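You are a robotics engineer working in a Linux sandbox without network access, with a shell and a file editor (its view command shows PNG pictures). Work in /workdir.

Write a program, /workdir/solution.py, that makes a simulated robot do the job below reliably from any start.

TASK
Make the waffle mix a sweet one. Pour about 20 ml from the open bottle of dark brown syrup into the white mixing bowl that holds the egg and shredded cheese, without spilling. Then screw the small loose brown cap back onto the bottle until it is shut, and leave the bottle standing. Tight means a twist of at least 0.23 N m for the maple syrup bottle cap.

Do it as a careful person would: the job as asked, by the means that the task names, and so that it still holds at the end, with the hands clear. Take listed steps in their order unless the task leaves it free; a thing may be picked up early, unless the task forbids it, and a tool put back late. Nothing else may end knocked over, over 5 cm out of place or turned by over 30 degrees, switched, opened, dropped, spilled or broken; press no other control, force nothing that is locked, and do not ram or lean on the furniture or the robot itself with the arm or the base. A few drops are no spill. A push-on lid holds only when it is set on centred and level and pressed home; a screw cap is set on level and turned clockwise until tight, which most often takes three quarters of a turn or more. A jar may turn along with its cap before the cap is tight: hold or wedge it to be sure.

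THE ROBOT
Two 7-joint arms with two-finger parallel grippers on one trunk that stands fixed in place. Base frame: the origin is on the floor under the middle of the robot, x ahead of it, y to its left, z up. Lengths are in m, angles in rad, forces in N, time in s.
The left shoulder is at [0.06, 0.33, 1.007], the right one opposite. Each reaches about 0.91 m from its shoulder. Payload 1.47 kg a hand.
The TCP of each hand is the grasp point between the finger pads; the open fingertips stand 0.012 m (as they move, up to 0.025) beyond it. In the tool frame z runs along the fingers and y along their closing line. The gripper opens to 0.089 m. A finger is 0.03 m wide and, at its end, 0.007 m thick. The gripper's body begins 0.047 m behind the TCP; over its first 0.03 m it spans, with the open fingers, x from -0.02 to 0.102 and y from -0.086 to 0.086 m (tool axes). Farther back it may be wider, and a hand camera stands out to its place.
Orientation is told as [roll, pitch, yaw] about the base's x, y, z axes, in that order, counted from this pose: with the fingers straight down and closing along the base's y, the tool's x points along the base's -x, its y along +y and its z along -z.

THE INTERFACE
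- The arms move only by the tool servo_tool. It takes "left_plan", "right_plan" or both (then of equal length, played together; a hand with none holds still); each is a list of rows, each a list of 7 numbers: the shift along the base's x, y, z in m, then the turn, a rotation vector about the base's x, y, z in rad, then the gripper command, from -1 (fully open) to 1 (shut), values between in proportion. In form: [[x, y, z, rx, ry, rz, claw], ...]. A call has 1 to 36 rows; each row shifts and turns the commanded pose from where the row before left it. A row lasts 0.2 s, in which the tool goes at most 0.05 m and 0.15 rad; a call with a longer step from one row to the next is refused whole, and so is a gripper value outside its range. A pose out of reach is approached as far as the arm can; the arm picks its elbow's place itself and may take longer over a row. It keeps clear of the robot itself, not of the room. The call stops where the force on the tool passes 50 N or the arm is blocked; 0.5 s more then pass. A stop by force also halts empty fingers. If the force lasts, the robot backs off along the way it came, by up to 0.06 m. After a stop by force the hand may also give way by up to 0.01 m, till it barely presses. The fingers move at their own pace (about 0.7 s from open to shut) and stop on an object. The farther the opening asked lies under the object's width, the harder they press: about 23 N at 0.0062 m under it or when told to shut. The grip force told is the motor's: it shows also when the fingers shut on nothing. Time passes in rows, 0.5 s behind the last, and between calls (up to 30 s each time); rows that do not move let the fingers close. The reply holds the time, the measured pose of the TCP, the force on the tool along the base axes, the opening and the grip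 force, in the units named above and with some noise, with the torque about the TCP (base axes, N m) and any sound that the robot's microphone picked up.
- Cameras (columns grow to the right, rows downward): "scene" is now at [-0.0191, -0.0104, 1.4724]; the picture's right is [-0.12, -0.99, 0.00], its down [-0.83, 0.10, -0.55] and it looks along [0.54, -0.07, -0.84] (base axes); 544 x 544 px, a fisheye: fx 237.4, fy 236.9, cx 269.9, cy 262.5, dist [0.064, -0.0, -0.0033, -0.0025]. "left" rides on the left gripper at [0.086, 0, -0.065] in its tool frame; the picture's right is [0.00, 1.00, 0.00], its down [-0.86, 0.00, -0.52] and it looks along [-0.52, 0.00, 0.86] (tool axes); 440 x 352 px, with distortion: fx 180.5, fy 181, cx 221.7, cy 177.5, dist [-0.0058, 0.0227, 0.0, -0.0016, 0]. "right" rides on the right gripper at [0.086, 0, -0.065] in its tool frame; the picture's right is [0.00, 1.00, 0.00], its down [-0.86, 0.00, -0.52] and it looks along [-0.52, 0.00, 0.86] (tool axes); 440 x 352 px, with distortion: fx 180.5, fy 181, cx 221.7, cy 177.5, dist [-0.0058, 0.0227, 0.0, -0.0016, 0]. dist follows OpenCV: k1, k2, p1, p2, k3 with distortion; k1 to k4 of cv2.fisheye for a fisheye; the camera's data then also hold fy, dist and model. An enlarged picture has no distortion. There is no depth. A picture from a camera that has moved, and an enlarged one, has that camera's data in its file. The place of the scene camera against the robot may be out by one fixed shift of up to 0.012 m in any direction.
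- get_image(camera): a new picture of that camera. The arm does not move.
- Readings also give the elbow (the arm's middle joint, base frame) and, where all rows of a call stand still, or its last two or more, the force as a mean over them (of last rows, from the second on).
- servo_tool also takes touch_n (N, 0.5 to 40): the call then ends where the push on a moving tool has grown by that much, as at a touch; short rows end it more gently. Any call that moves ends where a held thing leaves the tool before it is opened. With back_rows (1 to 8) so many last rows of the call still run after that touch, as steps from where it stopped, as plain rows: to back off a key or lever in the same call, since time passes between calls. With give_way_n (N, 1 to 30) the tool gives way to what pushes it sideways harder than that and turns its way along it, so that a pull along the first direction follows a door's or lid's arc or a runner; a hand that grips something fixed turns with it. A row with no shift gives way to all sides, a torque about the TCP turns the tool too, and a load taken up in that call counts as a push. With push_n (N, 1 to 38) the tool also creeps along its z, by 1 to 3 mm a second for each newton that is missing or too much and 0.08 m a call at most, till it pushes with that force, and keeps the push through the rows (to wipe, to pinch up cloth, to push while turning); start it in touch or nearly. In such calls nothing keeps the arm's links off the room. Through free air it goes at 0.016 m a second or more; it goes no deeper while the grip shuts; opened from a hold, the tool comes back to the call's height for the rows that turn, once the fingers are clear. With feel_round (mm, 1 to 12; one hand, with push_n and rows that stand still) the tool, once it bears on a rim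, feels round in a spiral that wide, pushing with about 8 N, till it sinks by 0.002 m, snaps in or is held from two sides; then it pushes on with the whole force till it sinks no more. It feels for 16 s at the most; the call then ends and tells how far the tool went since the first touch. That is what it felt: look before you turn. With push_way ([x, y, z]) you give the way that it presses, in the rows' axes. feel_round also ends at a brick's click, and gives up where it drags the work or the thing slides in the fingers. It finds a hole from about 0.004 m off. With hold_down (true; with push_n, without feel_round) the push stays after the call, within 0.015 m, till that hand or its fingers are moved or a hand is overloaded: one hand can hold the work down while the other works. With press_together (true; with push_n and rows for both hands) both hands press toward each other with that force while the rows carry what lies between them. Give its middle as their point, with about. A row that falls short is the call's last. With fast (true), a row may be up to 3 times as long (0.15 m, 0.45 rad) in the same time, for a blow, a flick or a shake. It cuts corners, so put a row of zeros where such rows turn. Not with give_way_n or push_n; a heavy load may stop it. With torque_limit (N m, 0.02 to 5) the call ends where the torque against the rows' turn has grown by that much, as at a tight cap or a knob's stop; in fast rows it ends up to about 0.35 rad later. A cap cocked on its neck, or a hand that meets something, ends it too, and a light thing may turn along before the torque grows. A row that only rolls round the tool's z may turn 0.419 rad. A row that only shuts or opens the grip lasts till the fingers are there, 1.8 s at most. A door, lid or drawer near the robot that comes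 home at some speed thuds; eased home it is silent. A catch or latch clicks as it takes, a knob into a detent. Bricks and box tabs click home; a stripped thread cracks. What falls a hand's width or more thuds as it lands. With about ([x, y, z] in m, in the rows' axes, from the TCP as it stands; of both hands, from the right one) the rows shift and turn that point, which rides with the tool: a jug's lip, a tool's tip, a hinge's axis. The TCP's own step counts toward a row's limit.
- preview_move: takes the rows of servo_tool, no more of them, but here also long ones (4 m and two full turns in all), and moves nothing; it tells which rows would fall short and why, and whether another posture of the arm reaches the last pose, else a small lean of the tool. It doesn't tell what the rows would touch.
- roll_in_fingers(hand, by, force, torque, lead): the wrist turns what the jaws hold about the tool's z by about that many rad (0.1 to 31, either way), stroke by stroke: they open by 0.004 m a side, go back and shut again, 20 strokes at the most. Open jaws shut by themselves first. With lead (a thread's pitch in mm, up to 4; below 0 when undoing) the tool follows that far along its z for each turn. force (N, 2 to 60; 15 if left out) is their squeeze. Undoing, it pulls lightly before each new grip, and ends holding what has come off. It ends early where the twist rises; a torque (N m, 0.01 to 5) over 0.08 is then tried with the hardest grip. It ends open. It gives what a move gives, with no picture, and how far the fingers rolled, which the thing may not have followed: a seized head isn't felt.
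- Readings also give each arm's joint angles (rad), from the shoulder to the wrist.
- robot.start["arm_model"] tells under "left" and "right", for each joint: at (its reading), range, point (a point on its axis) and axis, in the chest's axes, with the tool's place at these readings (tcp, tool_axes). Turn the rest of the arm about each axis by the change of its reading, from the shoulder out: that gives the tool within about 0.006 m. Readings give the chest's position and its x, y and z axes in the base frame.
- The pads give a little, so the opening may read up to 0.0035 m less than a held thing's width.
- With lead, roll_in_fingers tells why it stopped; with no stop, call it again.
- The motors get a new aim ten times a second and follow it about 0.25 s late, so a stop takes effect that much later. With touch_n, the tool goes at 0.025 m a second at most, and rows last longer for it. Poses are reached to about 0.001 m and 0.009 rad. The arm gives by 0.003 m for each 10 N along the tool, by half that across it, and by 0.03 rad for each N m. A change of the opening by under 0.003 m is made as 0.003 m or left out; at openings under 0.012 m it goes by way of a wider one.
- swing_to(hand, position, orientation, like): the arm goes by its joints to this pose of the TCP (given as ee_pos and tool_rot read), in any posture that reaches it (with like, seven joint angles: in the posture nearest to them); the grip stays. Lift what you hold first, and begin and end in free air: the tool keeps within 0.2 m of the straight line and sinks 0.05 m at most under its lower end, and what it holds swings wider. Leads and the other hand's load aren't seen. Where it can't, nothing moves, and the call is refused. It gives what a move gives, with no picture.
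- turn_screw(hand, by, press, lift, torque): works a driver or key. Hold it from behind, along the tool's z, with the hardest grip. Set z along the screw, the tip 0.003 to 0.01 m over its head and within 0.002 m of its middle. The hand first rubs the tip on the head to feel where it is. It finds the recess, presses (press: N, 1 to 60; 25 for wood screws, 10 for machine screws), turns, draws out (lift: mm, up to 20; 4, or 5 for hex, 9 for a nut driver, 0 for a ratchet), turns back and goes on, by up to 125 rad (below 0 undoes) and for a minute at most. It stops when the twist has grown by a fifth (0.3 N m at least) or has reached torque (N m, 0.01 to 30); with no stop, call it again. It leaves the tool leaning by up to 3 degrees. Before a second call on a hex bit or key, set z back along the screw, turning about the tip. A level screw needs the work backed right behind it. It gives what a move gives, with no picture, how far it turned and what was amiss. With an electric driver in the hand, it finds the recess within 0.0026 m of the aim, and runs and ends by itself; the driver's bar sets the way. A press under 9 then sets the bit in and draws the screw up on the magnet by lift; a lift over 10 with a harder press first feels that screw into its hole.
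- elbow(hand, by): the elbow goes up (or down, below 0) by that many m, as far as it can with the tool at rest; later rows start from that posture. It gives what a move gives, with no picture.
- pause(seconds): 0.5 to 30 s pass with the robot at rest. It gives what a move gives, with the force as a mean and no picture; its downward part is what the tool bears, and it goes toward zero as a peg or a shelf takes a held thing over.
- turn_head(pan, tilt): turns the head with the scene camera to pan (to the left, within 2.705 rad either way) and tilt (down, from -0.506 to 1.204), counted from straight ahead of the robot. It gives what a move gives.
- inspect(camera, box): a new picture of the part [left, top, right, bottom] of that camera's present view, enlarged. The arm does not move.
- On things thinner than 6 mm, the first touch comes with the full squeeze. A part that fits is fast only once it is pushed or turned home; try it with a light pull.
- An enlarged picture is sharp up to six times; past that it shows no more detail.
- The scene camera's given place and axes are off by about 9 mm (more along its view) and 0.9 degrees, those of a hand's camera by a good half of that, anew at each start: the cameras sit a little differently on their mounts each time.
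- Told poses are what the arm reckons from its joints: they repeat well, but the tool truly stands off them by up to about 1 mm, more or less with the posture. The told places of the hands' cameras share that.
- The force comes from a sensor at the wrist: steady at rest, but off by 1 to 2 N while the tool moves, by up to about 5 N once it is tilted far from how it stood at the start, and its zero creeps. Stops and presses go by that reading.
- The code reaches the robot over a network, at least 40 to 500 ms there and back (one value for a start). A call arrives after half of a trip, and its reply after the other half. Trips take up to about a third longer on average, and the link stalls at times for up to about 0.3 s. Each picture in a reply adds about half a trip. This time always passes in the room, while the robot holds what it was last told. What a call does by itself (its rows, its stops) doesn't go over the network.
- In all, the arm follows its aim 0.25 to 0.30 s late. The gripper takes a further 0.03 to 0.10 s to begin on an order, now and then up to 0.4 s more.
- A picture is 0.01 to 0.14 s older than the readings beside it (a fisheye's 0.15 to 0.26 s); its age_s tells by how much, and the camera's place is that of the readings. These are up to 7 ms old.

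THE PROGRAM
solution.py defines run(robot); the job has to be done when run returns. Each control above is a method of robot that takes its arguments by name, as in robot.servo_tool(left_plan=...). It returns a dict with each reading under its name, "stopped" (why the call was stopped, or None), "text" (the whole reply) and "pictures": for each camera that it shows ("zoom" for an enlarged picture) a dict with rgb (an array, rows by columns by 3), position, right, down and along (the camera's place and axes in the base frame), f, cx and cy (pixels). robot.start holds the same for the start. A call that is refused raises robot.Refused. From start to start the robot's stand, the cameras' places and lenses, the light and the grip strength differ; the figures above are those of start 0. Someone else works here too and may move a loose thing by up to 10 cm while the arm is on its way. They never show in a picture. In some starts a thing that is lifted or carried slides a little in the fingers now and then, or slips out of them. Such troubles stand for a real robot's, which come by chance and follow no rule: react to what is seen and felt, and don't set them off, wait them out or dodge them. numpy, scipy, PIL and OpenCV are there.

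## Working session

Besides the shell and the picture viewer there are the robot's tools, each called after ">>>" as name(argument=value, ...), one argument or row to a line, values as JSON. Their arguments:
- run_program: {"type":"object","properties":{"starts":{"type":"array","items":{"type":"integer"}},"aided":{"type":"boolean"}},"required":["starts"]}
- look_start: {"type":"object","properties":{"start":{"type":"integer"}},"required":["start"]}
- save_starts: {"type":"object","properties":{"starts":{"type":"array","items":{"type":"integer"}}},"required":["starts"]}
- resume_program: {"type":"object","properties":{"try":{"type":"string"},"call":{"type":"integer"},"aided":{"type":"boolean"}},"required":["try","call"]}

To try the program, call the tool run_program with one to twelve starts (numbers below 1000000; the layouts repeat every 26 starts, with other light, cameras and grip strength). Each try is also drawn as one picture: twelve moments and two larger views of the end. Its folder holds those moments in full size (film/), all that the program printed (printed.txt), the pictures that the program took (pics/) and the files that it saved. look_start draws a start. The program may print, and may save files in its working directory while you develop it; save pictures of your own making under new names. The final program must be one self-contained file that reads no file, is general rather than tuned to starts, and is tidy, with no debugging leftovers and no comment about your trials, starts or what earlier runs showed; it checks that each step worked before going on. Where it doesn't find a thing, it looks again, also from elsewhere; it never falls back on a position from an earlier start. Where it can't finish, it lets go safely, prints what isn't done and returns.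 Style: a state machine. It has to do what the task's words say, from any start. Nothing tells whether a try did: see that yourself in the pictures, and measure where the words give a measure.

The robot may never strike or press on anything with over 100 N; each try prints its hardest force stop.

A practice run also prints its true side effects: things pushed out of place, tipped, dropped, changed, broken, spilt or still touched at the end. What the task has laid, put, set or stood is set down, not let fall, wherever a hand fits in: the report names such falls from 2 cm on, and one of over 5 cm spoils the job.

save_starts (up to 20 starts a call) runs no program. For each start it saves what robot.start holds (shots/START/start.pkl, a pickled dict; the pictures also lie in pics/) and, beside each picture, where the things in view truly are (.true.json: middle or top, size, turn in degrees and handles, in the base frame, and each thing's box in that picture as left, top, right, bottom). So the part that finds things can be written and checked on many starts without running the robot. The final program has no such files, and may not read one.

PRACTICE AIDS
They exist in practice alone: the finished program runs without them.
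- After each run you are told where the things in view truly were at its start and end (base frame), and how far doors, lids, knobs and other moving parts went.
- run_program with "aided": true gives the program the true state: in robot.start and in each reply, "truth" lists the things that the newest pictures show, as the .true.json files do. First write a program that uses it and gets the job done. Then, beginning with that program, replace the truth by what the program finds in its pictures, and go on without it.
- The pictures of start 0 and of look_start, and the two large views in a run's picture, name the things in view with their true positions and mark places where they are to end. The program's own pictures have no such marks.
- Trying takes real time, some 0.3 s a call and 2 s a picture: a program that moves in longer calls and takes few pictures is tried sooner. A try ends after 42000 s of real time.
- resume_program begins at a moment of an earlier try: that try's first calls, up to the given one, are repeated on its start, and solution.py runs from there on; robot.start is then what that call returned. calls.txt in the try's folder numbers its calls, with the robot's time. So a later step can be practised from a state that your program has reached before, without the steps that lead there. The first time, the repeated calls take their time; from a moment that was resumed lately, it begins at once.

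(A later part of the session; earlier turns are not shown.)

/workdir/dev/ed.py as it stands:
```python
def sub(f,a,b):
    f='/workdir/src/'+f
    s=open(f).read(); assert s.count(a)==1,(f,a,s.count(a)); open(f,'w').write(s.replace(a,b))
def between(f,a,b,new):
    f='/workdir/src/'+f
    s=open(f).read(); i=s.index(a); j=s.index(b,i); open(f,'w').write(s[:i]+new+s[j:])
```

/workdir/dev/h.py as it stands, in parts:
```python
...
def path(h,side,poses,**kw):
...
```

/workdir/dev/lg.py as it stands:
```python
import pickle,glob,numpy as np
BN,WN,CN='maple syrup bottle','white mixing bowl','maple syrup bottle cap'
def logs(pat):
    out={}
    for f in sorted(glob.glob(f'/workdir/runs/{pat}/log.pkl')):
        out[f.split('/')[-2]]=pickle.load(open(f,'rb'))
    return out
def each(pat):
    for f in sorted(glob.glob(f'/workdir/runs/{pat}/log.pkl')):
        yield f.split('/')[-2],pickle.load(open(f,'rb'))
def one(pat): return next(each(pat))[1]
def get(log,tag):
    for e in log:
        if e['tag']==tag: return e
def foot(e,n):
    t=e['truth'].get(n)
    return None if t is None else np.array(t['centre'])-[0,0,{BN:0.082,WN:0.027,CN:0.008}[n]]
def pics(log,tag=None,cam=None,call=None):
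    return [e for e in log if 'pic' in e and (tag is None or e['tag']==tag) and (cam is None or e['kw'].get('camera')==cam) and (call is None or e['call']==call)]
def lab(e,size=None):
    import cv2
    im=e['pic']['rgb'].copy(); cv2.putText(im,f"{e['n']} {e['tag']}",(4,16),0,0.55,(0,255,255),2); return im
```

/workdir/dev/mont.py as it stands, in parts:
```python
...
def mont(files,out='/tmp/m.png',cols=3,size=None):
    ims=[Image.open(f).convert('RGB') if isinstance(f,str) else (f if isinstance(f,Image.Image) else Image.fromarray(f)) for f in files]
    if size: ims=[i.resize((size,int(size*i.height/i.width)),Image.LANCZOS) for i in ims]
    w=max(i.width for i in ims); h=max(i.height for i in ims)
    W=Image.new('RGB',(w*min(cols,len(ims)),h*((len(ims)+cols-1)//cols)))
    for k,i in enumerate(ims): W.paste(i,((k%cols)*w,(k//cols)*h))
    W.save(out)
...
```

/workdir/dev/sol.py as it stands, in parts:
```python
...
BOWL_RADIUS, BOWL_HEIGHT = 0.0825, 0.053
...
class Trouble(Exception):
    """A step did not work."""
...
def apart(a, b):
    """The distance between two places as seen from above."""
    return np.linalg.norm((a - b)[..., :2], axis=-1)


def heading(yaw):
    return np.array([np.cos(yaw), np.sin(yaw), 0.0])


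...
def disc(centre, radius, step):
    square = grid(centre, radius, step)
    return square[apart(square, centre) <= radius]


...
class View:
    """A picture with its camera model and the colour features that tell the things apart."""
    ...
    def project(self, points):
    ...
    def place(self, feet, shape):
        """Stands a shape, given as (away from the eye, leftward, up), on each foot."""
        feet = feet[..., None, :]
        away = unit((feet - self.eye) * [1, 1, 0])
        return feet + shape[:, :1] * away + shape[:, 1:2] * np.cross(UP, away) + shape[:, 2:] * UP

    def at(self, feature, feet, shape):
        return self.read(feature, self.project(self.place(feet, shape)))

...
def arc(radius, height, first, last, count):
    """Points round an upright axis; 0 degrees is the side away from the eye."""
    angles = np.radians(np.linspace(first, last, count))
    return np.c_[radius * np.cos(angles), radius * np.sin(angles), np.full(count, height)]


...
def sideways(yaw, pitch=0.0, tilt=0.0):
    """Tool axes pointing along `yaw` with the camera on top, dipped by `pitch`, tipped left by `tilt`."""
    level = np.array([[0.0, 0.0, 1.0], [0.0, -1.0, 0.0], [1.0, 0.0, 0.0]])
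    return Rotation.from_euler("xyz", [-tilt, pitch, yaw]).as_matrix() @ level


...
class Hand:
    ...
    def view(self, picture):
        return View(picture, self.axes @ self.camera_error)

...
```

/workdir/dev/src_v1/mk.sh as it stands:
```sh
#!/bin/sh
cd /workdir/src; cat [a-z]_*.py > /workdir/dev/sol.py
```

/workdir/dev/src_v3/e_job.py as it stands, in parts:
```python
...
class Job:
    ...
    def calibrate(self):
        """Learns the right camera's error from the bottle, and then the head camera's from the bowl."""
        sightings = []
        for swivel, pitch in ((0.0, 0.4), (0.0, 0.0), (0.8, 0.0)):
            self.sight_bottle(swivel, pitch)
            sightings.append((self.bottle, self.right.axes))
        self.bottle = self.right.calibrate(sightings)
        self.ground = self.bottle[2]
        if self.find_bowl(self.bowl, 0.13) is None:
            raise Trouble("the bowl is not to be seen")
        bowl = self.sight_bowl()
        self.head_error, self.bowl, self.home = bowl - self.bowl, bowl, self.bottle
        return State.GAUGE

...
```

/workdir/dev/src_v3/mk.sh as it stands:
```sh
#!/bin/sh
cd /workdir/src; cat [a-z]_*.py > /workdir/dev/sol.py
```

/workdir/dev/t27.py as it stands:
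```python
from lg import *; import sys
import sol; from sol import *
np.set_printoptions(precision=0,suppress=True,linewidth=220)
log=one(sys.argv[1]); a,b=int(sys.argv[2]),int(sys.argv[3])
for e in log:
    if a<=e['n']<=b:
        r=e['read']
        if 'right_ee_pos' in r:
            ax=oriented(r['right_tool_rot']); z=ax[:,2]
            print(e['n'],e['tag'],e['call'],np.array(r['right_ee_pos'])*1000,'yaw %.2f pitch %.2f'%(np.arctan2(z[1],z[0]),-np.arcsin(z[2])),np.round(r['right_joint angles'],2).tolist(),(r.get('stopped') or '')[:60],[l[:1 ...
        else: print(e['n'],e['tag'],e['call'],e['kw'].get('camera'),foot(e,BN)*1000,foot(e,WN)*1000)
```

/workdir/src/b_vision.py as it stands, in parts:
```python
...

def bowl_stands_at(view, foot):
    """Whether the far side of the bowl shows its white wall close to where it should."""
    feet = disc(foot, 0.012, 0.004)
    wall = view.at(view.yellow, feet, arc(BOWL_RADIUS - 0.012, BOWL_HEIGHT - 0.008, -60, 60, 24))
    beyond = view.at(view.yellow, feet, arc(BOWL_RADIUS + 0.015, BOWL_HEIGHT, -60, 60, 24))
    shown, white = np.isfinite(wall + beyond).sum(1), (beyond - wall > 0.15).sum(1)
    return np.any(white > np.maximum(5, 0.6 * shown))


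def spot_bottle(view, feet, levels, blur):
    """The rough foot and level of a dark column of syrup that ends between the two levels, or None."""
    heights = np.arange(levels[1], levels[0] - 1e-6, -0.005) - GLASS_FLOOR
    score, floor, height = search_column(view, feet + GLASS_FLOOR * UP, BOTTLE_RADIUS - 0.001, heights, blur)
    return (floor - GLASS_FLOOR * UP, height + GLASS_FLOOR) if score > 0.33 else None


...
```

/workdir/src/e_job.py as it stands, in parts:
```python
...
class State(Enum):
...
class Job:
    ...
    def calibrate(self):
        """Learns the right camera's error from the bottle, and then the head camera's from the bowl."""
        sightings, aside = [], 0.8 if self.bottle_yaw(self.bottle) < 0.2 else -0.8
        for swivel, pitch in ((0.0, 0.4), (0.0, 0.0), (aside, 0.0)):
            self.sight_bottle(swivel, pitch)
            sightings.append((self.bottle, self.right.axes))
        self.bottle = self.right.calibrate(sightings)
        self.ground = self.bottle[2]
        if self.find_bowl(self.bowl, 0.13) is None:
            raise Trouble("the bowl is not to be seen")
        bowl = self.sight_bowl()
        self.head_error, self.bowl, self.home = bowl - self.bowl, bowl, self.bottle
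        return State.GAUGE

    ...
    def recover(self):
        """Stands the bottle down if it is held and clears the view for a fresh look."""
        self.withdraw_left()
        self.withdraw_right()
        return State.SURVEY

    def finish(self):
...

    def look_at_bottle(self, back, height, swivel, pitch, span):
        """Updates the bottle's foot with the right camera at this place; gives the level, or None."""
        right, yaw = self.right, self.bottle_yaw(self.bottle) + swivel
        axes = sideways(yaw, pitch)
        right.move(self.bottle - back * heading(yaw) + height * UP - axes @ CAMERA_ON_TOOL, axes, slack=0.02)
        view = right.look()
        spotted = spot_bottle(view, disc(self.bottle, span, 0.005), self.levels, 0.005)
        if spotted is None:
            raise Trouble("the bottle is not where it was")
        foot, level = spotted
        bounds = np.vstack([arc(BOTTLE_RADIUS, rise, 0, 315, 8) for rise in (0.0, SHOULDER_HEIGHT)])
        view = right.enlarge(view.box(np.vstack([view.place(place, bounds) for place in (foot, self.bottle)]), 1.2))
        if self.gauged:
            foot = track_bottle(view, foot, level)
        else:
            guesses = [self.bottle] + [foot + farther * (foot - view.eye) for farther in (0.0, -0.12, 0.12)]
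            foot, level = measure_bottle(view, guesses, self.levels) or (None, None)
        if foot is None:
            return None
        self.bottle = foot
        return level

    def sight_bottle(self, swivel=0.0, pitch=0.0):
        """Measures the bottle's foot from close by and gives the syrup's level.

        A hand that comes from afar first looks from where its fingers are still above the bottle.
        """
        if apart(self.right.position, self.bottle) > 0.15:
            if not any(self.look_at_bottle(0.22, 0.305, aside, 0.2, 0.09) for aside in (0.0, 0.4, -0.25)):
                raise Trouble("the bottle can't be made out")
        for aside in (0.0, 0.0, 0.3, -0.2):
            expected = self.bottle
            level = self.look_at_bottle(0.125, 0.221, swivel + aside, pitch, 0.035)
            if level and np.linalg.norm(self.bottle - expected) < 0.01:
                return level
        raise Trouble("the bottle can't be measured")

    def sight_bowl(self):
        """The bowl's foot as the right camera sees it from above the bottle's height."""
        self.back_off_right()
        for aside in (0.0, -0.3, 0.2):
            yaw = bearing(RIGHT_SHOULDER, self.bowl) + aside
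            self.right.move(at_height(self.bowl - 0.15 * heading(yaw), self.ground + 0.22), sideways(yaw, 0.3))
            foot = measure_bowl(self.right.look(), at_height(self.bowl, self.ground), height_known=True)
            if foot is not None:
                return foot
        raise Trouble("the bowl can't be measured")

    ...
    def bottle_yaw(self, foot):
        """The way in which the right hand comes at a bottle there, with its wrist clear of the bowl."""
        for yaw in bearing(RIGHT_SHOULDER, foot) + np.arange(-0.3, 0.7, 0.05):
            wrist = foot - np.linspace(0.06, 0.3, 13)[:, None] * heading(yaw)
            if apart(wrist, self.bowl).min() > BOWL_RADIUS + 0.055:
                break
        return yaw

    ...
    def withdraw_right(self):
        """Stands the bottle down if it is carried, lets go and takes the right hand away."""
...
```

View /tmp/m.png

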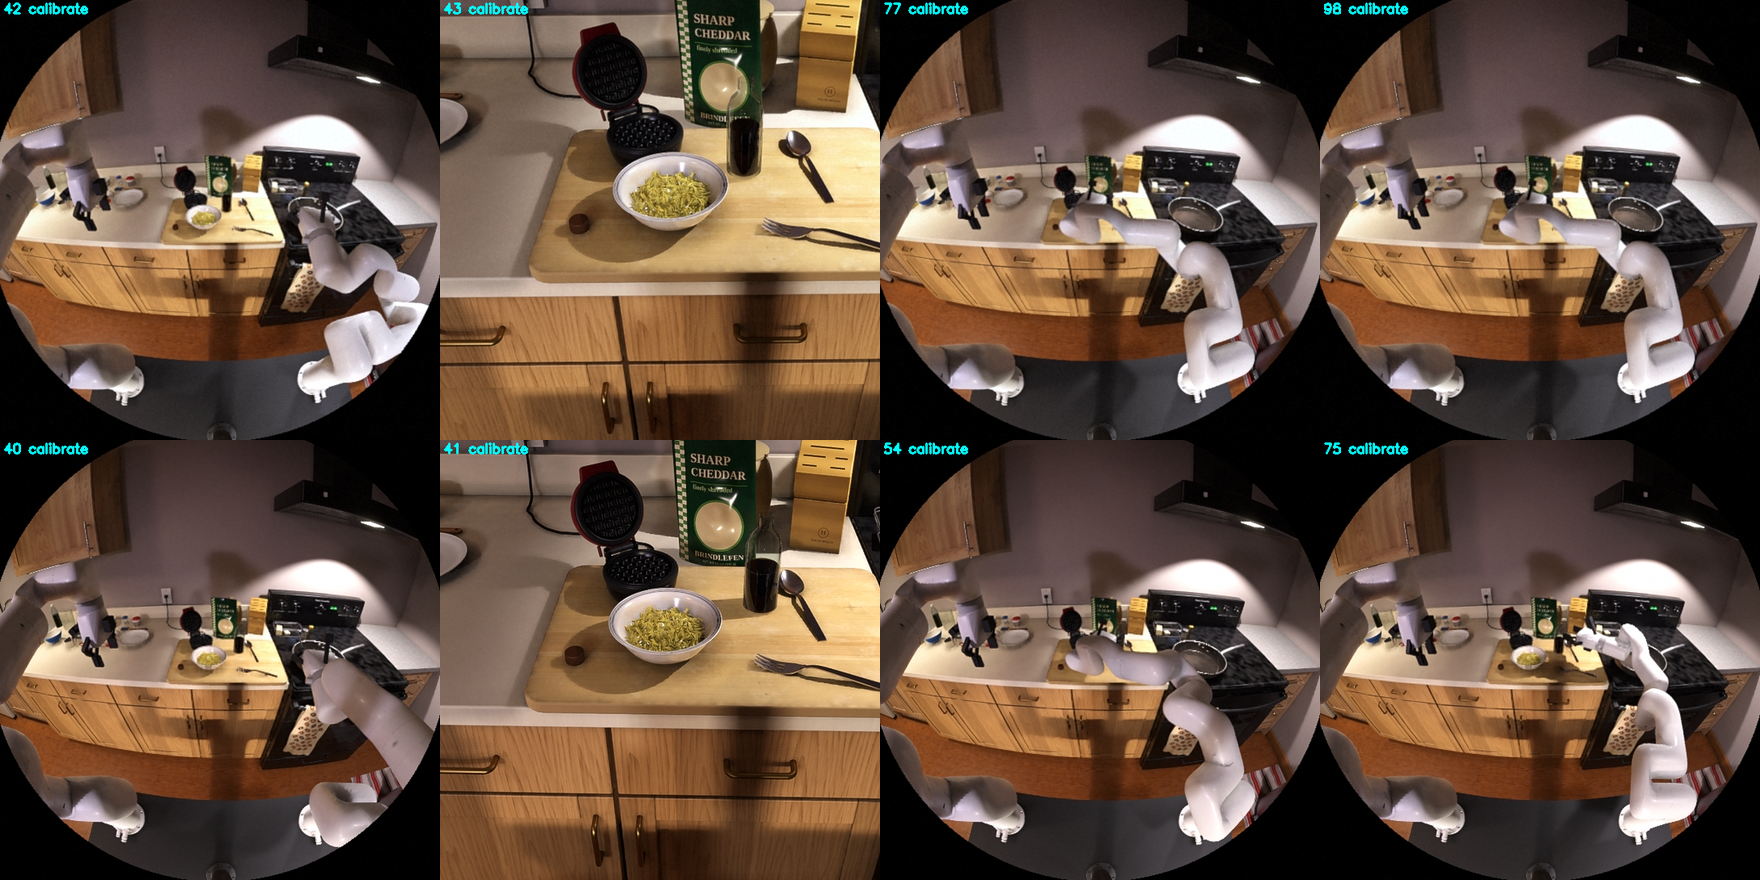

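```bash
cd /workdir/dev && cat > /tmp/e.py <<'E'
import sys; sys.path.insert(0,'/workdir/dev')
from ed import *
sub('e_job.py','''        sightings, aside = [], 0.8 if self.bottle_yaw(self.bottle) < 0.2 else -0.8
        for swivel, pitch in ((0.0, 0.4), (0.0, 0.0), (aside, 0.0)):
            self.sight_bottle(swivel, pitch)
''','''        sightings = []
        for yaw, pitch in ((0.0, 0.4), (0.0, 0.0), (0.8, 0.0)):
            self.sight_bottle(yaw, pitch)
''')
sub('e_job.py','''    def look_at_bottle(self, back, height, swivel, pitch, span):''','''    def look_at_bottle(self, back, height, yaw, pitch, span):''')
sub('e_job.py','''        right, yaw = self.right, self.bottle_yaw(self.bottle) + swivel
        axes = sideways(yaw, pitch)
''','''        right, axes = self.right, sideways(yaw, pitch)
''')
between('e_job.py','    def sight_bottle(self, swivel','    def sight_bowl(','''    def sight_bottle(self, yaw=None, pitch=0.0):
        """Measures the bottle's foot from close by, facing as for a grip or along `yaw`; gives the syrup's level.

        A hand that comes from afar first looks from where its fingers are still above the bottle.
        """
        if apart(self.right.position, self.bottle) > 0.15:
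            facings = self.bottle_yaw(self.bottle) + np.array([0.0, 0.4, -0.25])
            if not any(self.look_at_bottle(0.22, 0.305, facing, 0.2, 0.09) for facing in facings):
                raise Trouble("the bottle can't be made out")
        for aside in (0.0, 0.0, -0.2, 0.3):
            expected = self.bottle
            facing = aside + (self.bottle_yaw(expected) if yaw is None else yaw)
            level = self.look_at_bottle(0.125, 0.221, facing, pitch, 0.035)
            if level and np.linalg.norm(self.bottle - expected) < 0.01:
                return level
        raise Trouble("the bottle can't be measured")

''')
E
python3 /tmp/e.py && sh ../src/mk.sh && rm -rf case_* && echo ok
```

```text
ok
```

>>> run_program(
  starts=[52,54,55],
  aided=true,
)

```text
start 52: the program ran to its end; ended at 303 s after 213 calls; force stops 0; side effects: none; picture: runs/037_start52/film.png
truly, at the start (base frame, m): maple syrup bottle middle [0.75, -0.08, 1.016], turned -90.0 degrees; white mixing bowl middle [0.715, 0.069, 0.961], turned -90.0 degrees; maple syrup bottle cap middle [0.68, 0.2, 0.942], turned -90.0 degrees; steel fork middle [0.652, -0.153, 0.942], turned 74.0 degrees
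truly, at the end (base frame, m): maple syrup bottle middle [0.721, -0.117, 1.016], turned -99.0 degrees; white mixing bowl middle [0.715, 0.069, 0.961], turned -90.0 degrees; maple syrup bottle cap middle [0.721, -0.117, 1.094], turned -1.0 degrees; steel fork middle [0.652, -0.153, 0.942], turned 74.0 degrees; steel frying pan middle [0.761, -0.587, 0.965], turned -78.0 degrees; steel spoon middle [0.823, -0.149, 0.942], turned 12.0 degrees
truly, parts that move: fourth counter drawer slides from 0 (shut) to 380 (open) mm: 0 at the start, 0 to 0 on the way, 0 at the end; waffle maker lid turns from 0 (shut) to 114 (open) degrees: 114 at the start, 114 to 114 on the way, 114 at the end; waffle maker switch slides from 0 (shut) to 12 (open) mm: 0 at the start, 0 to 0 on the way, 0 at the end; third counter drawer slides from 0 (shut) to 380 (open) mm: 0 at the start, 0 to 0 on the way, 0 at the end
case 0
FETCH_CAP: the cap is not where it was
FETCH_CAP: the left hand did not arrive: out of reach
Poured 20.3 ml.

start 54: the program ran to its end; ended at 352 s after 279 calls; force stops 0; side effects: none; picture: runs/037_start54/film.png
truly, at the start (base frame, m): maple syrup bottle middle [0.75, -0.13, 1.016], turned -90.0 degrees; white mixing bowl middle [0.715, 0.019, 0.961], turned -90.0 degrees; steel fork middle [0.652, -0.203, 0.942], turned 74.0 degrees
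truly, at the end (base frame, m): maple syrup bottle middle [0.827, -0.13, 1.016], turned -91.0 degrees; white mixing bowl middle [0.715, 0.019, 0.961], turned -90.0 degrees; steel fork middle [0.652, -0.203, 0.942], turned 74.0 degrees; steel spoon middle [0.823, -0.199, 0.942], turned 12.0 degrees; maple syrup bottle cap middle [0.68, 0.15, 0.942], turned -90.0 degrees; wooden chopping board middle [0.771, -0.066, 0.924], turned -90.0 degrees; steel frying pan middle [0.761, -0.637, 0.965], turned -78.0 degrees
truly, parts that move: fourth counter drawer slides from 0 (shut) to 380 (open) mm: 0 at the start, 0 to 0 on the way, 0 at the end; waffle maker lid turns from 0 (shut) to 114 (open) degrees: 114 at the start, 114 to 114 on the way, 114 at the end; waffle maker switch slides from 0 (shut) to 12 (open) mm: 0 at the start, 0 to 0 on the way, 0 at the end
case 1
CALIBRATE: the right hand did not arrive: out of reach
Poured 0.0 ml.
Not done: the bowl is not known to have got 20 ml.
Not done: the cap is not screwed on.
13 x CALIBRATE: the right hand did not arrive: out

start 55: the program ran to its end; ended at 267 s after 167 calls; force stops 0; side effects: none; picture: runs/037_start55/film.png
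truly, at the start (base frame, m): maple syrup bottle middle [0.75, -0.08, 1.016], turned -90.0 degrees; white mixing bowl middle [0.715, 0.069, 0.961], turned -90.0 degrees; maple syrup bottle cap middle [0.68, 0.2, 0.942], turned -90.0 degrees
truly, at the end (base frame, m): maple syrup bottle middle [0.817, -0.028, 1.016], turned -70.0 degrees; white mixing bowl middle [0.715, 0.069, 0.961], turned -90.0 degrees; steel fork middle [0.657, -0.153, 0.942], turned 74.0 degrees; maple syrup bottle cap middle [0.68, 0.2, 0.942], turned -90.0 degrees; steel frying pan middle [0.761, -0.587, 0.965], turned -78.0 degrees; steel spoon middle [0.823, -0.149, 0.942], turned 12.0 degrees
truly, parts that move: fourth counter drawer slides from 0 (shut) to 380 (open) mm: 0 at the start, 0 to 0 on the way, 0 at the end; waffle maker lid turns from 0 (shut) to 114 (open) degrees: 114 at the start, 114 to 114 on the way, 114 at the end; waffle maker switch slides from 0 (shut) to 12 (open) mm: 0 at the start, 0 to 0 on the way, 0 at the end
case 2
Poured 0.0 ml.
Not done: the bowl is not known to have got 20 ml.
Not done: the cap is not screwed on.
```

```bash
cd /workdir/dev && head -12 ../runs/037_start54/dev.txt; python3 t27.py 037_start54 38 80 | cut -c1-260 | grep -v -e inspect ; echo; head -24 ../runs/037_start55/dev.txt; python3 t27.py 037_start55 44 90 | cut -c1-230 | grep -v -e inspect
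```

```text
case 1
-- clear_view 0 0.0
-- survey 2 11.4
-- calibrate 5 12.8
cal R [-4.7 -2.7  2.1] bottle err [0.1 0.2 2. ] bowl err [3.5 1.7 2. ]
== bottle moved
-- calibrate 41 59.5
CALIBRATE: the right hand did not arrive: out of reach
-- recover 51 71.4
-- survey 56 78.5
-- calibrate 59 79.8
CALIBRATE: the right hand did not arrive: out of reach
38 calibrate servo_tool [ 752. -126. 1140.] yaw -0.04 pitch 0.00 [-0.62, 0.55, 1.2, 1.8, -2.48, 0.87, 2.09]  []
39 calibrate servo_tool [ 501. -300. 1170.] yaw -0.20 pitch -0.00 [-2.1, 1.03, 2.5, 2.74, -2.26, 1.0, 1.81]  []
40 calibrate get_image scene [ 827. -130.  934.] [715.  19. 934.]
42 calibrate servo_tool [ 578. -127. 1145.] yaw -0.02 pitch 0.20 [-1.64, 0.47, 2.29, 2.31, -2.02, 0.86, 1.92]  []
43 calibrate get_image right [ 827. -130.  934.] [715.  19. 934.]
45 calibrate servo_tool [ 731. -134. 1056.] yaw 0.00 pitch 0.40 [-2.05, -0.52, 2.09, 1.66, -1.93, -0.09, 2.39]  []
46 calibrate get_image right [ 827. -130.  934.] [715.  19. 934.]
48 calibrate servo_tool [ 767. -133. 1077.] yaw -0.00 pitch 0.00 [-2.24, -0.47, 2.47, 1.71, -2.55, 0.51, 2.91]  []
49 calibrate get_image right [ 827. -130.  934.] [715.  19. 934.]
51 calibrate servo_tool [ 771. -145. 1077.] yaw 0.21 pitch 0.00 [-2.8, -0.37, 3.05, 1.74, -3.06, 0.53, 3.06]  ['right hand out of reach, approached as far as the arm can: row 3 (row 3: joint 3, 5, 7 at its end (1 is at the shoulder); short by 0.003 m and 0.07 
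52 recover servo_tool [ 771. -145. 1077.] yaw 0.22 pitch 0.00 [-2.8, -0.37, 3.05, 1.74, -3.06, 0.53, 3.06]  []
53 recover servo_tool [ 771. -145. 1077.] yaw 0.22 pitch 0.00 [-2.8, -0.37, 3.05, 1.74, -3.06, 0.53, 3.06]  []
54 recover servo_tool [ 771. -145. 1077.] yaw 0.22 pitch 0.00 [-2.8, -0.37, 3.05, 1.74, -3.06, 0.53, 3.06]  []
55 recover servo_tool [ 702. -160. 1140.] yaw 0.22 pitch 0.00 [-2.74, -0.08, 3.0, 1.94, -3.04, 0.44, 3.02]  []
56 recover servo_tool [ 499. -301. 1170.] yaw -0.19 pitch -0.00 [-2.41, 0.88, 2.69, 2.71, -2.24, 0.78, 2.0]  []
57 survey turn_head [ 500. -301. 1170.] yaw -0.20 pitch -0.00 [-2.41, 0.87, 2.69, 2.7, -2.24, 0.78, 2.0]  []
58 survey get_image scene [ 827. -130.  934.] [715.  19. 934.]
60 calibrate servo_tool [ 667. -120. 1142.] yaw -0.06 pitch 0.19 [-2.07, -0.02, 2.47, 1.98, -1.97, 0.48, 2.12]  []
61 calibrate get_image right [ 827. -130.  934.] [715.  19. 934.]
63 calibrate servo_tool [ 729. -134. 1058.] yaw -0.00 pitch 0.40 [-2.3, -0.35, 2.46, 1.75, -1.8, 0.09, 2.07]  []
64 calibrate get_image right [ 827. -130.  934.] [715.  19. 934.]
66 calibrate servo_tool [ 768. -132. 1076.] yaw 0.00 pitch 0.00 [-2.37, -0.43, 2.63, 1.72, -2.55, 0.55, 2.83]  []
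67 calibrate get_image right [ 827. -130.  934.] [715.  19. 934.]
69 calibrate servo_tool [ 771. -144. 1075.] yaw 0.20 pitch 0.01 [-2.8, -0.37, 3.06, 1.74, -3.02, 0.53, 3.06]  ['right hand out of reach, approached as far as the arm can: row 3 (row 3: joint 3, 7 at its end (1 is at the shoulder); short by 0.006 m and 0.105 ra
70 recover servo_tool [ 771. -144. 1075.] yaw 0.20 pitch 0.00 [-2.8, -0.37, 3.06, 1.74, -3.02, 0.53, 3.07]  []
71 recover servo_tool [ 771. -144. 1075.] yaw 0.20 pitch 0.00 [-2.8, -0.37, 3.06, 1.74, -3.02, 0.53, 3.07]  []
72 recover servo_tool [ 771. -144. 1075.] yaw 0.20 pitch 0.00 [-2.8, -0.37, 3.06, 1.74, -3.02, 0.53, 3.07]  []
73 recover servo_tool [ 702. -158. 1141.] yaw 0.20 pitch 0.01 [-2.59, -0.08, 2.85, 1.93, -2.99, 0.44, 3.03]  []
74 recover servo_tool [ 500. -299. 1171.] yaw -0.20 pitch -0.01 [-2.41, 0.86, 2.7, 2.7, -2.24, 0.79, 2.0]  []
75 survey turn_head [ 500. -299. 1171.] yaw -0.20 pitch -0.01 [-2.41, 0.86, 2.7, 2.7, -2.24, 0.79, 2.0]  []
76 survey get_image scene [ 827. -130.  934.] [715.  19. 934.]
78 calibrate servo_tool [ 665. -118. 1142.] yaw -0.05 pitch 0.20 [-2.07, -0.02, 2.47, 1.98, -1.96, 0.47, 2.12]  []
79 calibrate get_image right [ 827. -130.  934.] [715.  19. 934.]

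case 2
-- clear_view 0 0.0
-- survey 2 11.5
-- calibrate 5 13.0
cal R [-3.3 -1.3  5.6] bottle err [-0.3  0.8 -0.5] bowl err [ 1.1  4.2 -0.5]
== bottle moved
-- calibrate 43 72.8
cal R [-3.3 -1.4  5.3] bottle err [-0.4  0.7 -0.4] bowl err [ 0.8  3.3 -0.4]
-- gauge 60 96.1
gauge level 77.6 poured 0.0 [-0.2  0.5  0.1]
-- pour 66 102.8
-- pour 76 120.3
-- pour 82 129.9
-- pour 89 140.4
-- pour 95 150.1
-- pour 101 159.5
-- pour 108 170.0
-- pour 114 179.6
-- pour 120 189.0
-- pour 126 199.2
-- pour 132 208.6
-- pour 138 218.0
-- pour 145 228.3
-- pour 152 238.6
44 calibrate servo_tool [ 582. -122. 1142.] yaw 0.25 pitch 0.20 [-1.07, 1.5, 2.04, 2.42, -2.43, 1.24, 1.23]  []
45 calibrate get_image right [814. -28. 934.] [715.  69. 934.]
47 calibrate servo_tool [ 712.  -29. 1055.] yaw -0.00 pitch 0.40 [-0.48, 1.39, 1.77, 1.82, -2.49, 1.45, 1.36]  []
48 calibrate get_image right [814. -28. 934.] [715.  69. 934.]
50 calibrate servo_tool [ 750.  -28. 1074.] yaw 0.00 pitch -0.00 [-0.48, 1.29, 1.55, 1.77, -2.89, 1.28, 1.65]  []
51 calibrate get_image right [814. -28. 934.] [715.  69. 934.]
53 calibrate servo_tool [ 766.  -71. 1072.] yaw 0.80 pitch 0.00 [-0.59, 1.39, 1.47, 1.25, -2.75, -0.16, 1.38]  []
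54 calibrate get_image right [814. -28. 934.] [715.  69. 934.]
56 calibrate get_image scene [814. -28. 934.] [715.  69. 934.]
58 calibrate servo_tool [ 718. -122. 1139.] yaw 0.80 pitch 0.00 [-0.84, 1.2, 1.51, 1.49, -2.63, -0.16, 1.43]  []
59 calibrate servo_tool [ 587.  -31. 1153.] yaw 0.52 pitch 0.30 [-1.17, 0.64, 1.83, 2.08, -2.05, 0.38, 1.53]  []
60 calibrate get_image right [814. -28. 934.] [715.  69. 934.]
61 gauge servo_tool [ 663. -114. 1141.] yaw 0.53 pitch 0.20 [-1.11, 0.86, 1.64, 1.93, -2.34, 0.25, 1.52]  []
62 gauge get_image right [814. -28. 934.] [715.  69. 934.]
64 gauge servo_tool [ 764.  -60. 1069.] yaw 0.58 pitch -0.00 [-0.67, 1.43, 1.58, 1.54, -2.96, 0.28, 1.52]  []
65 gauge get_image right [814. -28. 934.] [715.  69. 934.]
67 pour servo_tool [ 812.  -28. 1020.] yaw 0.53 pitch -0.00 [-0.46, 1.6, 1.61, 1.28, -3.08, 0.28, 1.47]  []
68 pour get_image right [814. -28. 934.] [715.  69. 934.]
69 pour servo_tool [ 812.  -28. 1020.] yaw 0.53 pitch 0.00 [-0.46, 1.59, 1.61, 1.28, -3.06, 0.28, 1.46]  []
70 pour servo_tool [ 812.  -28. 1094.] yaw 0.53 pitch 0.00 [-0.45, 1.41, 1.57, 1.25, -2.83, 0.27, 1.4]  []
71 pour get_image right [ 814.  -27. 1009.] [715.  69. 934.]
72 pour get_image scene [ 814.  -27. 1009.] [715.  69. 934.]
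74 pour servo_tool [ 766.   -7. 1072.] yaw 0.53 pitch -0.00 [-0.52, 1.14, 1.37, 1.5, -3.07, 0.4, 0.6]  []
75 pour get_image right [769.  -8. 990.] [715.  69. 934.]
76 pour servo_tool [ 812.  -28. 1095.] yaw 0.53 pitch 0.00 [-0.44, 1.58, 1.74, 1.28, -2.75, 0.33, 1.09]  []
77 pour get_image right [ 814.  -26. 1010.] [715.  69. 934.]
78 pour get_image scene [ 814.  -26. 1010.] [715.  69. 934.]
80 pour servo_tool [ 764.   -8. 1074.] yaw 0.53 pitch 0.00 [-0.52, 1.14, 1.38, 1.5, -3.05, 0.4, 0.57]  []
81 pour get_image right [768.  -9. 991.] [715.  69. 934.]
82 pour servo_tool [ 812.  -29. 1093.] yaw 0.53 pitch 0.00 [-0.44, 1.6, 1.74, 1.28, -2.75, 0.34, 1.08]  []
83 pour servo_tool [ 812.  -28. 1095.] yaw 0.53 pitch -0.00 [-0.44, 1.59, 1.74, 1.28, -2.74, 0.34, 1.07]  []
84 pour get_image right [ 814.  -27. 1010.] [715.  69. 934.]
85 pour get_image scene [ 814.  -27. 1010.] [715.  69. 934.]
87 pour servo_tool [ 765.   -8. 1073.] yaw 0.53 pitch 0.00 [-0.52, 1.14, 1.37, 1.5, -3.06, 0.39, 0.58]  []
88 pour get_image right [768.  -9. 991.] [715.  69. 934.]
89 pour servo_tool [ 812.  -28. 1094.] yaw 0.53 pitch 0.00 [-0.44, 1.59, 1.74, 1.29, -2.74, 0.35, 1.09]  []
90 pour get_image right [ 814.  -27. 1010.] [715.  69. 934.]
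```

```bash
cd /workdir/dev && python3 - <<'E'
from lg import *; from mont import mont
import sol; from sol import *; import cv2
np.set_printoptions(precision=2,suppress=True,linewidth=200)
ims=[]
for nm in ('037_start55','037_start52'):
    log=one(nm)
    for k,e in enumerate(log):
        if e['tag']=='pour' and e['call']=='get_image' and e['kw']['camera']=='right' and log[k-2]['call']=='inspect' and log[k-2]['kw']['camera']=='scene':
            v=View(e['pic']); im=lab(e); f=foot(e,WN)
            for sh,c in ((arc(BOWL_RADIUS - 0.012, BOWL_HEIGHT - 0.008, -60, 60, 24),(255,0,0)),(arc(BOWL_RADIUS + 0.015, BOWL_HEIGHT, -60, 60, 24),(0,255,0))):
                for p in v.project(v.place(f,sh)): cv2.circle(im,tuple(map(int,p)),1,c,-1)
                print(v.at(v.yellow,f,sh))
            ims.append(im); break
mont(ims,cols=2,size=660)
for nm in ('037_start54','037_start52'):
    log=one(nm); print(nm)
    for e in log[:60]:
        r=e['read']
        if 'right_elbow' in r and e['call']!='pause': print(e['n'],e['tag'],np.array(r['right_ee_pos']),np.array(r['right_joint angles']),np.array(r['right_elbow']))
E
```

```text
[0.1  0.08 0.07 0.09 0.09 0.08 0.08 0.09 0.08 0.08 0.1  0.1  0.09 0.11 0.12 0.13  nan  nan  nan  nan  nan  nan  nan  nan]
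[ 0.55  0.55  0.55  0.53  0.3   0.14  0.01  0.16 -0.01  0.06  0.01  0.03  0.04  0.45  0.75  0.68   nan   nan   nan   nan   nan   nan   nan   nan]
[0.2  0.17 0.16 0.19 0.19 0.14 0.07 0.11 0.13 0.12 0.13 0.12 0.09 0.09  nan  nan  nan  nan  nan  nan  nan  nan  nan  nan]
[0.48 0.45 0.44 0.49 0.52 0.53 0.55 0.58 0.58 0.53 0.35 0.15 0.13 0.11 0.09  nan  nan  nan  nan  nan  nan  nan  nan  nan]
037_start54
1 clear_view [ 0.36 -0.15  1.21] [ 1.08 -0.33 -0.39  1.63 -0.13  1.81 -2.46] [ 0.05 -0.38  1.3 ]
2 clear_view [ 0.5  -0.3   1.17] [ 0.21 -0.75 -0.05  2.65 -2.29  0.5   2.31] [-0.1  -0.37  1.26]
3 survey [ 0.5  -0.3   1.17] [ 0.21 -0.75 -0.05  2.65 -2.29  0.5   2.31] [-0.1  -0.37  1.26]
6 calibrate [ 0.6  -0.12  1.13] [ 0.35 -0.17  0.09  2.2  -2.    0.51  2.17] [ 0.06 -0.32  1.31]
9 calibrate [ 0.65 -0.13  1.06] [ 0.3   0.04  0.03  2.06 -1.94  0.33  2.09] [ 0.12 -0.31  1.3 ]
12 calibrate [ 0.69 -0.13  1.08] [ 0.32  0.15  0.08  2.07 -2.54  0.74  2.67] [ 0.15 -0.3   1.29]
15 calibrate [ 0.71 -0.18  1.08] [-0.99  1.39  1.53  1.61 -2.69 -0.18  1.3 ] [ 0.26 -0.54  1.06]
20 calibrate [ 0.66 -0.23  1.14] [-1.21  1.19  1.58  1.75 -2.57 -0.27  1.36] [ 0.2  -0.57  1.12]
21 calibrate [ 0.61 -0.05  1.16] [-1.17  0.6   1.78  2.04 -2.01  0.35  1.51] [ 0.17 -0.45  1.25]
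23 calibrate [ 0.58 -0.13  1.14] [-1.5   0.57  2.2   2.33 -2.07  0.95  1.87] [ 0.11 -0.46  1.27]
26 calibrate [ 0.69 -0.13  1.07] [-0.74  0.46  1.28  2.1  -2.57  1.01  2.3 ] [ 0.2  -0.39  1.26]
29 calibrate [ 0.75 -0.13  1.02] [-0.55  0.71  1.09  1.94 -2.73  1.04  2.26] [ 0.26 -0.4   1.21]
31 calibrate [ 0.75 -0.13  1.02] [-0.55  0.71  1.09  1.93 -2.73  1.03  2.26] [ 0.26 -0.4   1.21]
32 calibrate [ 0.75 -0.13  1.1 ] [-0.62  0.58  1.17  1.87 -2.59  0.9   2.18] [ 0.23 -0.39  1.24]
34 calibrate [ 0.82 -0.13  1.1 ] [-0.42  0.81  1.05  1.54 -2.62  0.85  2.04] [ 0.29 -0.38  1.19]
35 calibrate [ 0.82 -0.13  1.02] [-0.4   0.91  1.    1.59 -2.77  0.94  2.15] [ 0.31 -0.39  1.17]
36 calibrate [ 0.82 -0.13  1.02] [-0.4   0.91  1.    1.59 -2.77  0.94  2.15] [ 0.31 -0.39  1.17]
37 calibrate [ 0.82 -0.13  1.02] [-0.4   0.91  1.    1.59 -2.77  0.94  2.15] [ 0.31 -0.39  1.17]
38 calibrate [ 0.75 -0.13  1.14] [-0.62  0.55  1.2   1.8  -2.48  0.87  2.09] [ 0.23 -0.39  1.25]
39 calibrate [ 0.5  -0.3   1.17] [-2.1   1.03  2.5   2.74 -2.25  1.    1.81] [-0.03 -0.54  1.19]
42 calibrate [ 0.58 -0.13  1.14] [-1.64  0.47  2.29  2.31 -2.02  0.86  1.92] [ 0.09 -0.43  1.28]
45 calibrate [ 0.73 -0.13  1.06] [-2.05 -0.52  2.09  1.66 -1.93 -0.09  2.39] [ 0.18 -0.2   1.25]
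48 calibrate [ 0.77 -0.13  1.08] [-2.24 -0.47  2.47  1.71 -2.55  0.51  2.91] [ 0.19 -0.22  1.25]
51 calibrate [ 0.77 -0.15  1.08] [-2.8  -0.37  3.05  1.74 -3.06  0.53  3.06] [ 0.21 -0.28  1.26]
52 recover [ 0.77 -0.14  1.08] [-2.8  -0.37  3.05  1.74 -3.06  0.53  3.06] [ 0.21 -0.28  1.26]
53 recover [ 0.77 -0.14  1.08] [-2.8  -0.37  3.05  1.74 -3.06  0.53  3.06] [ 0.21 -0.28  1.26]
54 recover [ 0.77 -0.14  1.08] [-2.8  -0.37  3.05  1.74 -3.06  0.53  3.06] [ 0.21 -0.28  1.26]
55 recover [ 0.7  -0.16  1.14] [-2.74 -0.08  3.    1.94 -3.04  0.45  3.02] [ 0.13 -0.31  1.29]
56 recover [ 0.5  -0.3   1.17] [-2.41  0.88  2.69  2.71 -2.24  0.78  2.  ] [-0.07 -0.48  1.23]
57 survey [ 0.5  -0.3   1.17] [-2.41  0.87  2.69  2.7  -2.24  0.78  2.  ] [-0.07 -0.48  1.23]
60 calibrate [ 0.67 -0.12  1.14] [-2.07 -0.02  2.47  1.98 -1.97  0.48  2.12] [ 0.11 -0.3   1.3 ]
037_start52
1 clear_view [ 0.35 -0.17  1.25] [ 1.3  -0.36 -0.54  1.48 -0.2   1.97 -2.42] [ 0.07 -0.4   1.3 ]
2 clear_view [ 0.5  -0.3   1.17] [ 0.2  -0.75 -0.05  2.65 -2.28  0.5   2.31] [-0.1  -0.37  1.26]
3 survey [ 0.5  -0.3   1.17] [ 0.21 -0.75 -0.05  2.65 -2.28  0.5   2.31] [-0.1  -0.37  1.26]
6 calibrate [ 0.57 -0.09  1.15] [ 0.36 -0.25  0.14  2.23 -1.93  0.46  2.1 ] [ 0.04 -0.33  1.3 ]
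9 calibrate [ 0.65 -0.08  1.05] [ 0.33  0.12  0.12  2.   -1.85  0.43  2.04] [ 0.14 -0.3   1.29]
12 calibrate [ 0.69 -0.08  1.07] [ 0.36  0.23  0.14  2.   -2.43  0.81  2.57] [ 0.17 -0.28  1.28]
15 calibrate [ 0.71 -0.13  1.07] [-0.9   1.46  1.56  1.63 -2.69 -0.07  1.23] [ 0.28 -0.53  1.04]
20 calibrate [ 0.66 -0.18  1.14] [-1.13  1.24  1.61  1.79 -2.53 -0.14  1.29] [ 0.23 -0.56  1.1 ]
21 calibrate [ 0.58 -0.01  1.15] [-1.12  0.68  1.84  2.09 -2.06  0.43  1.5 ] [ 0.18 -0.47  1.24]
23 calibrate [ 0.58 -0.09  1.14] [-1.31  0.59  2.09  2.29 -2.1   0.98  1.85] [ 0.14 -0.46  1.26]
26 calibrate [ 0.69 -0.08  1.07] [-0.67  0.58  1.31  2.07 -2.61  1.05  2.22] [ 0.23 -0.4   1.24]
29 calibrate [ 0.75 -0.08  1.02] [-0.48  0.8   1.12  1.88 -2.77  1.05  2.2 ] [ 0.28 -0.39  1.19]
31 calibrate [ 0.75 -0.08  1.02] [-0.48  0.8   1.12  1.88 -2.76  1.05  2.2 ] [ 0.28 -0.39  1.19]
32 calibrate [ 0.75 -0.08  1.09] [-0.54  0.69  1.2   1.82 -2.62  0.93  2.11] [ 0.26 -0.39  1.22]
34 calibrate [ 0.72 -0.12  1.09] [-0.7   0.58  1.28  1.97 -2.61  0.95  2.2 ] [ 0.23 -0.4   1.24]
35 calibrate [ 0.72 -0.12  1.02] [-0.6   0.7   1.16  2.03 -2.75  1.09  2.28] [ 0.26 -0.41  1.22]
36 calibrate [ 0.72 -0.12  1.02] [-0.6   0.7   1.16  2.03 -2.75  1.09  2.28] [ 0.26 -0.41  1.22]
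37 calibrate [ 0.72 -0.12  1.02] [-0.6   0.7   1.16  2.03 -2.75  1.09  2.28] [ 0.26 -0.41  1.22]
38 calibrate [ 0.65 -0.12  1.14] [-1.16  0.32  1.72  2.15 -2.43  0.86  2.26] [ 0.14 -0.39  1.29]
39 calibrate [ 0.5  -0.3   1.17] [-2.05  1.07  2.47  2.75 -2.26  1.05  1.77] [-0.02 -0.56  1.18]
42 calibrate [ 0.58 -0.09  1.14] [-1.48  0.45  2.19  2.28 -2.05  0.87  1.94] [ 0.11 -0.43  1.28]
45 calibrate [ 0.63 -0.12  1.05] [-1.11  0.14  1.55  2.15 -1.95  0.49  2.03] [ 0.13 -0.35  1.3 ]
48 calibrate [ 0.67 -0.12  1.07] [-0.76  0.37  1.31  2.18 -2.54  1.    2.38] [ 0.18 -0.38  1.28]
51 calibrate [ 0.69 -0.16  1.07] [-1.02  1.41  1.58  1.71 -2.91 -0.11  1.5 ] [ 0.25 -0.55  1.05]
56 calibrate [ 0.64 -0.21  1.14] [-1.25  1.21  1.66  1.83 -2.75 -0.21  1.55] [ 0.19 -0.57  1.11]
57 calibrate [ 0.58 -0.01  1.15] [-1.18  0.52  1.82  2.05 -2.08  0.28  1.64] [ 0.16 -0.43  1.27]
59 gauge [ 0.55 -0.12  1.14] [-1.58  0.59  2.31  2.39 -2.03  0.94  1.87] [ 0.1  -0.46  1.27]
```

View /tmp/m.png

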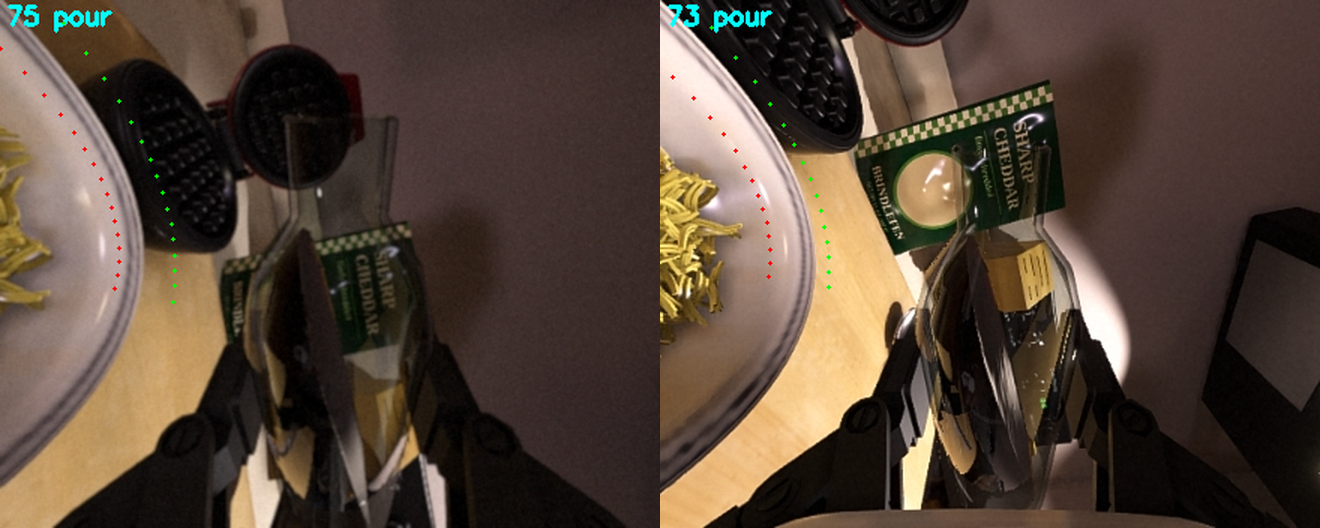

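```bash
cd /workdir/dev && cat > t28.py <<'E'
from lg import *
import sol; from sol import *
import warnings; warnings.simplefilter('ignore')
np.set_printoptions(precision=2,suppress=True,linewidth=200)
def score(view,foot_,mode):
    feet = disc(foot_, 0.012, 0.004)
    a,b=arc(BOWL_RADIUS - 0.012, BOWL_HEIGHT - 0.008, -60, 60, 24),arc(BOWL_RADIUS + 0.015, BOWL_HEIGHT, -60, 60, 24)
    wall,beyond=view.at(view.yellow,feet,a),view.at(view.yellow,feet,b)
    dark=view.at(view.light,feet,b)<0.5*view.at(view.light,feet,a)
    ok=(beyond-wall>0.15)
    if mode: ok=ok|(dark&(wall<mode))
    shown=np.isfinite(wall+beyond).sum(1)
    return np.max(ok.sum(1)/np.maximum(shown,5/0.6)),np.nanmedian(wall)
R=[];F=[]
for name,log in each('*'):
    for k,e in enumerate(log):
        if e['tag']=='pour' and e['call']=='get_image' and e['kw']['camera']=='right' and log[k-2]['call']=='inspect' and log[k-2]['kw']['camera']=='scene':
            v=View(e['pic']); f=foot(e,WN)
            R.append([score(v,f,m)[0] for m in (0,0.35,9)]+[score(v,f,0)[1]])
            F.append([[score(v,f+0.055*heading(a),m)[0] for m in (0,0.35,9)] for a in np.arange(0,6.2,0.785)])
            break
R=np.array(R);F=np.array(F); print(len(R)); print(np.percentile(R,[0,5,50,100],axis=0)); print((F>0.6).mean(0).T)
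E
timeout 560 python3 t28.py
```

```text
65
[[0.25 0.75 0.75 0.01]
 [0.53 1.   1.   0.05]
 [0.8  1.   1.   0.09]
 [1.   1.   1.   0.37]]
[[0.   0.   0.   0.   0.   0.02 0.   0.  ]
 [0.   0.23 0.05 0.02 0.02 0.02 0.   0.  ]
 [0.35 0.23 0.06 0.02 0.02 0.31 0.14 0.66]]
```

```bash
cd /workdir/dev && cat > /tmp/e.py <<'E'
import sys; sys.path.insert(0,'/workdir/dev')
from ed import *
between('b_vision.py','def bowl_stands_at(','def spot_bottle(','''def bowl_stands_at(view, foot):
    """Whether the bowl's white far wall shows close to where it should, against something yellower or dark."""
    feet = disc(foot, 0.012, 0.004)
    wall = arc(BOWL_RADIUS - 0.012, BOWL_HEIGHT - 0.008, -60, 60, 24)
    beyond = arc(BOWL_RADIUS + 0.015, BOWL_HEIGHT, -60, 60, 24)
    tint = view.at(view.yellow, feet, wall)
    contrast = view.at(view.yellow, feet, beyond) - tint
    dark = view.at(view.light, feet, beyond) < 0.5 * view.at(view.light, feet, wall)
    white = (contrast > 0.15) | (dark & (tint < 0.37))
    return np.any(white.sum(1) > np.maximum(5, 0.6 * np.isfinite(contrast).sum(1)))


''')
sub('e_job.py','''        self.withdraw_right()
        return State.SURVEY
''','''        self.withdraw_right()
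        return State.CLEAR_VIEW if self.head_error is None else State.SURVEY
''')
E
python3 /tmp/e.py && sh ../src/mk.sh && rm -rf case_* && echo ok
```

```text
ok
```

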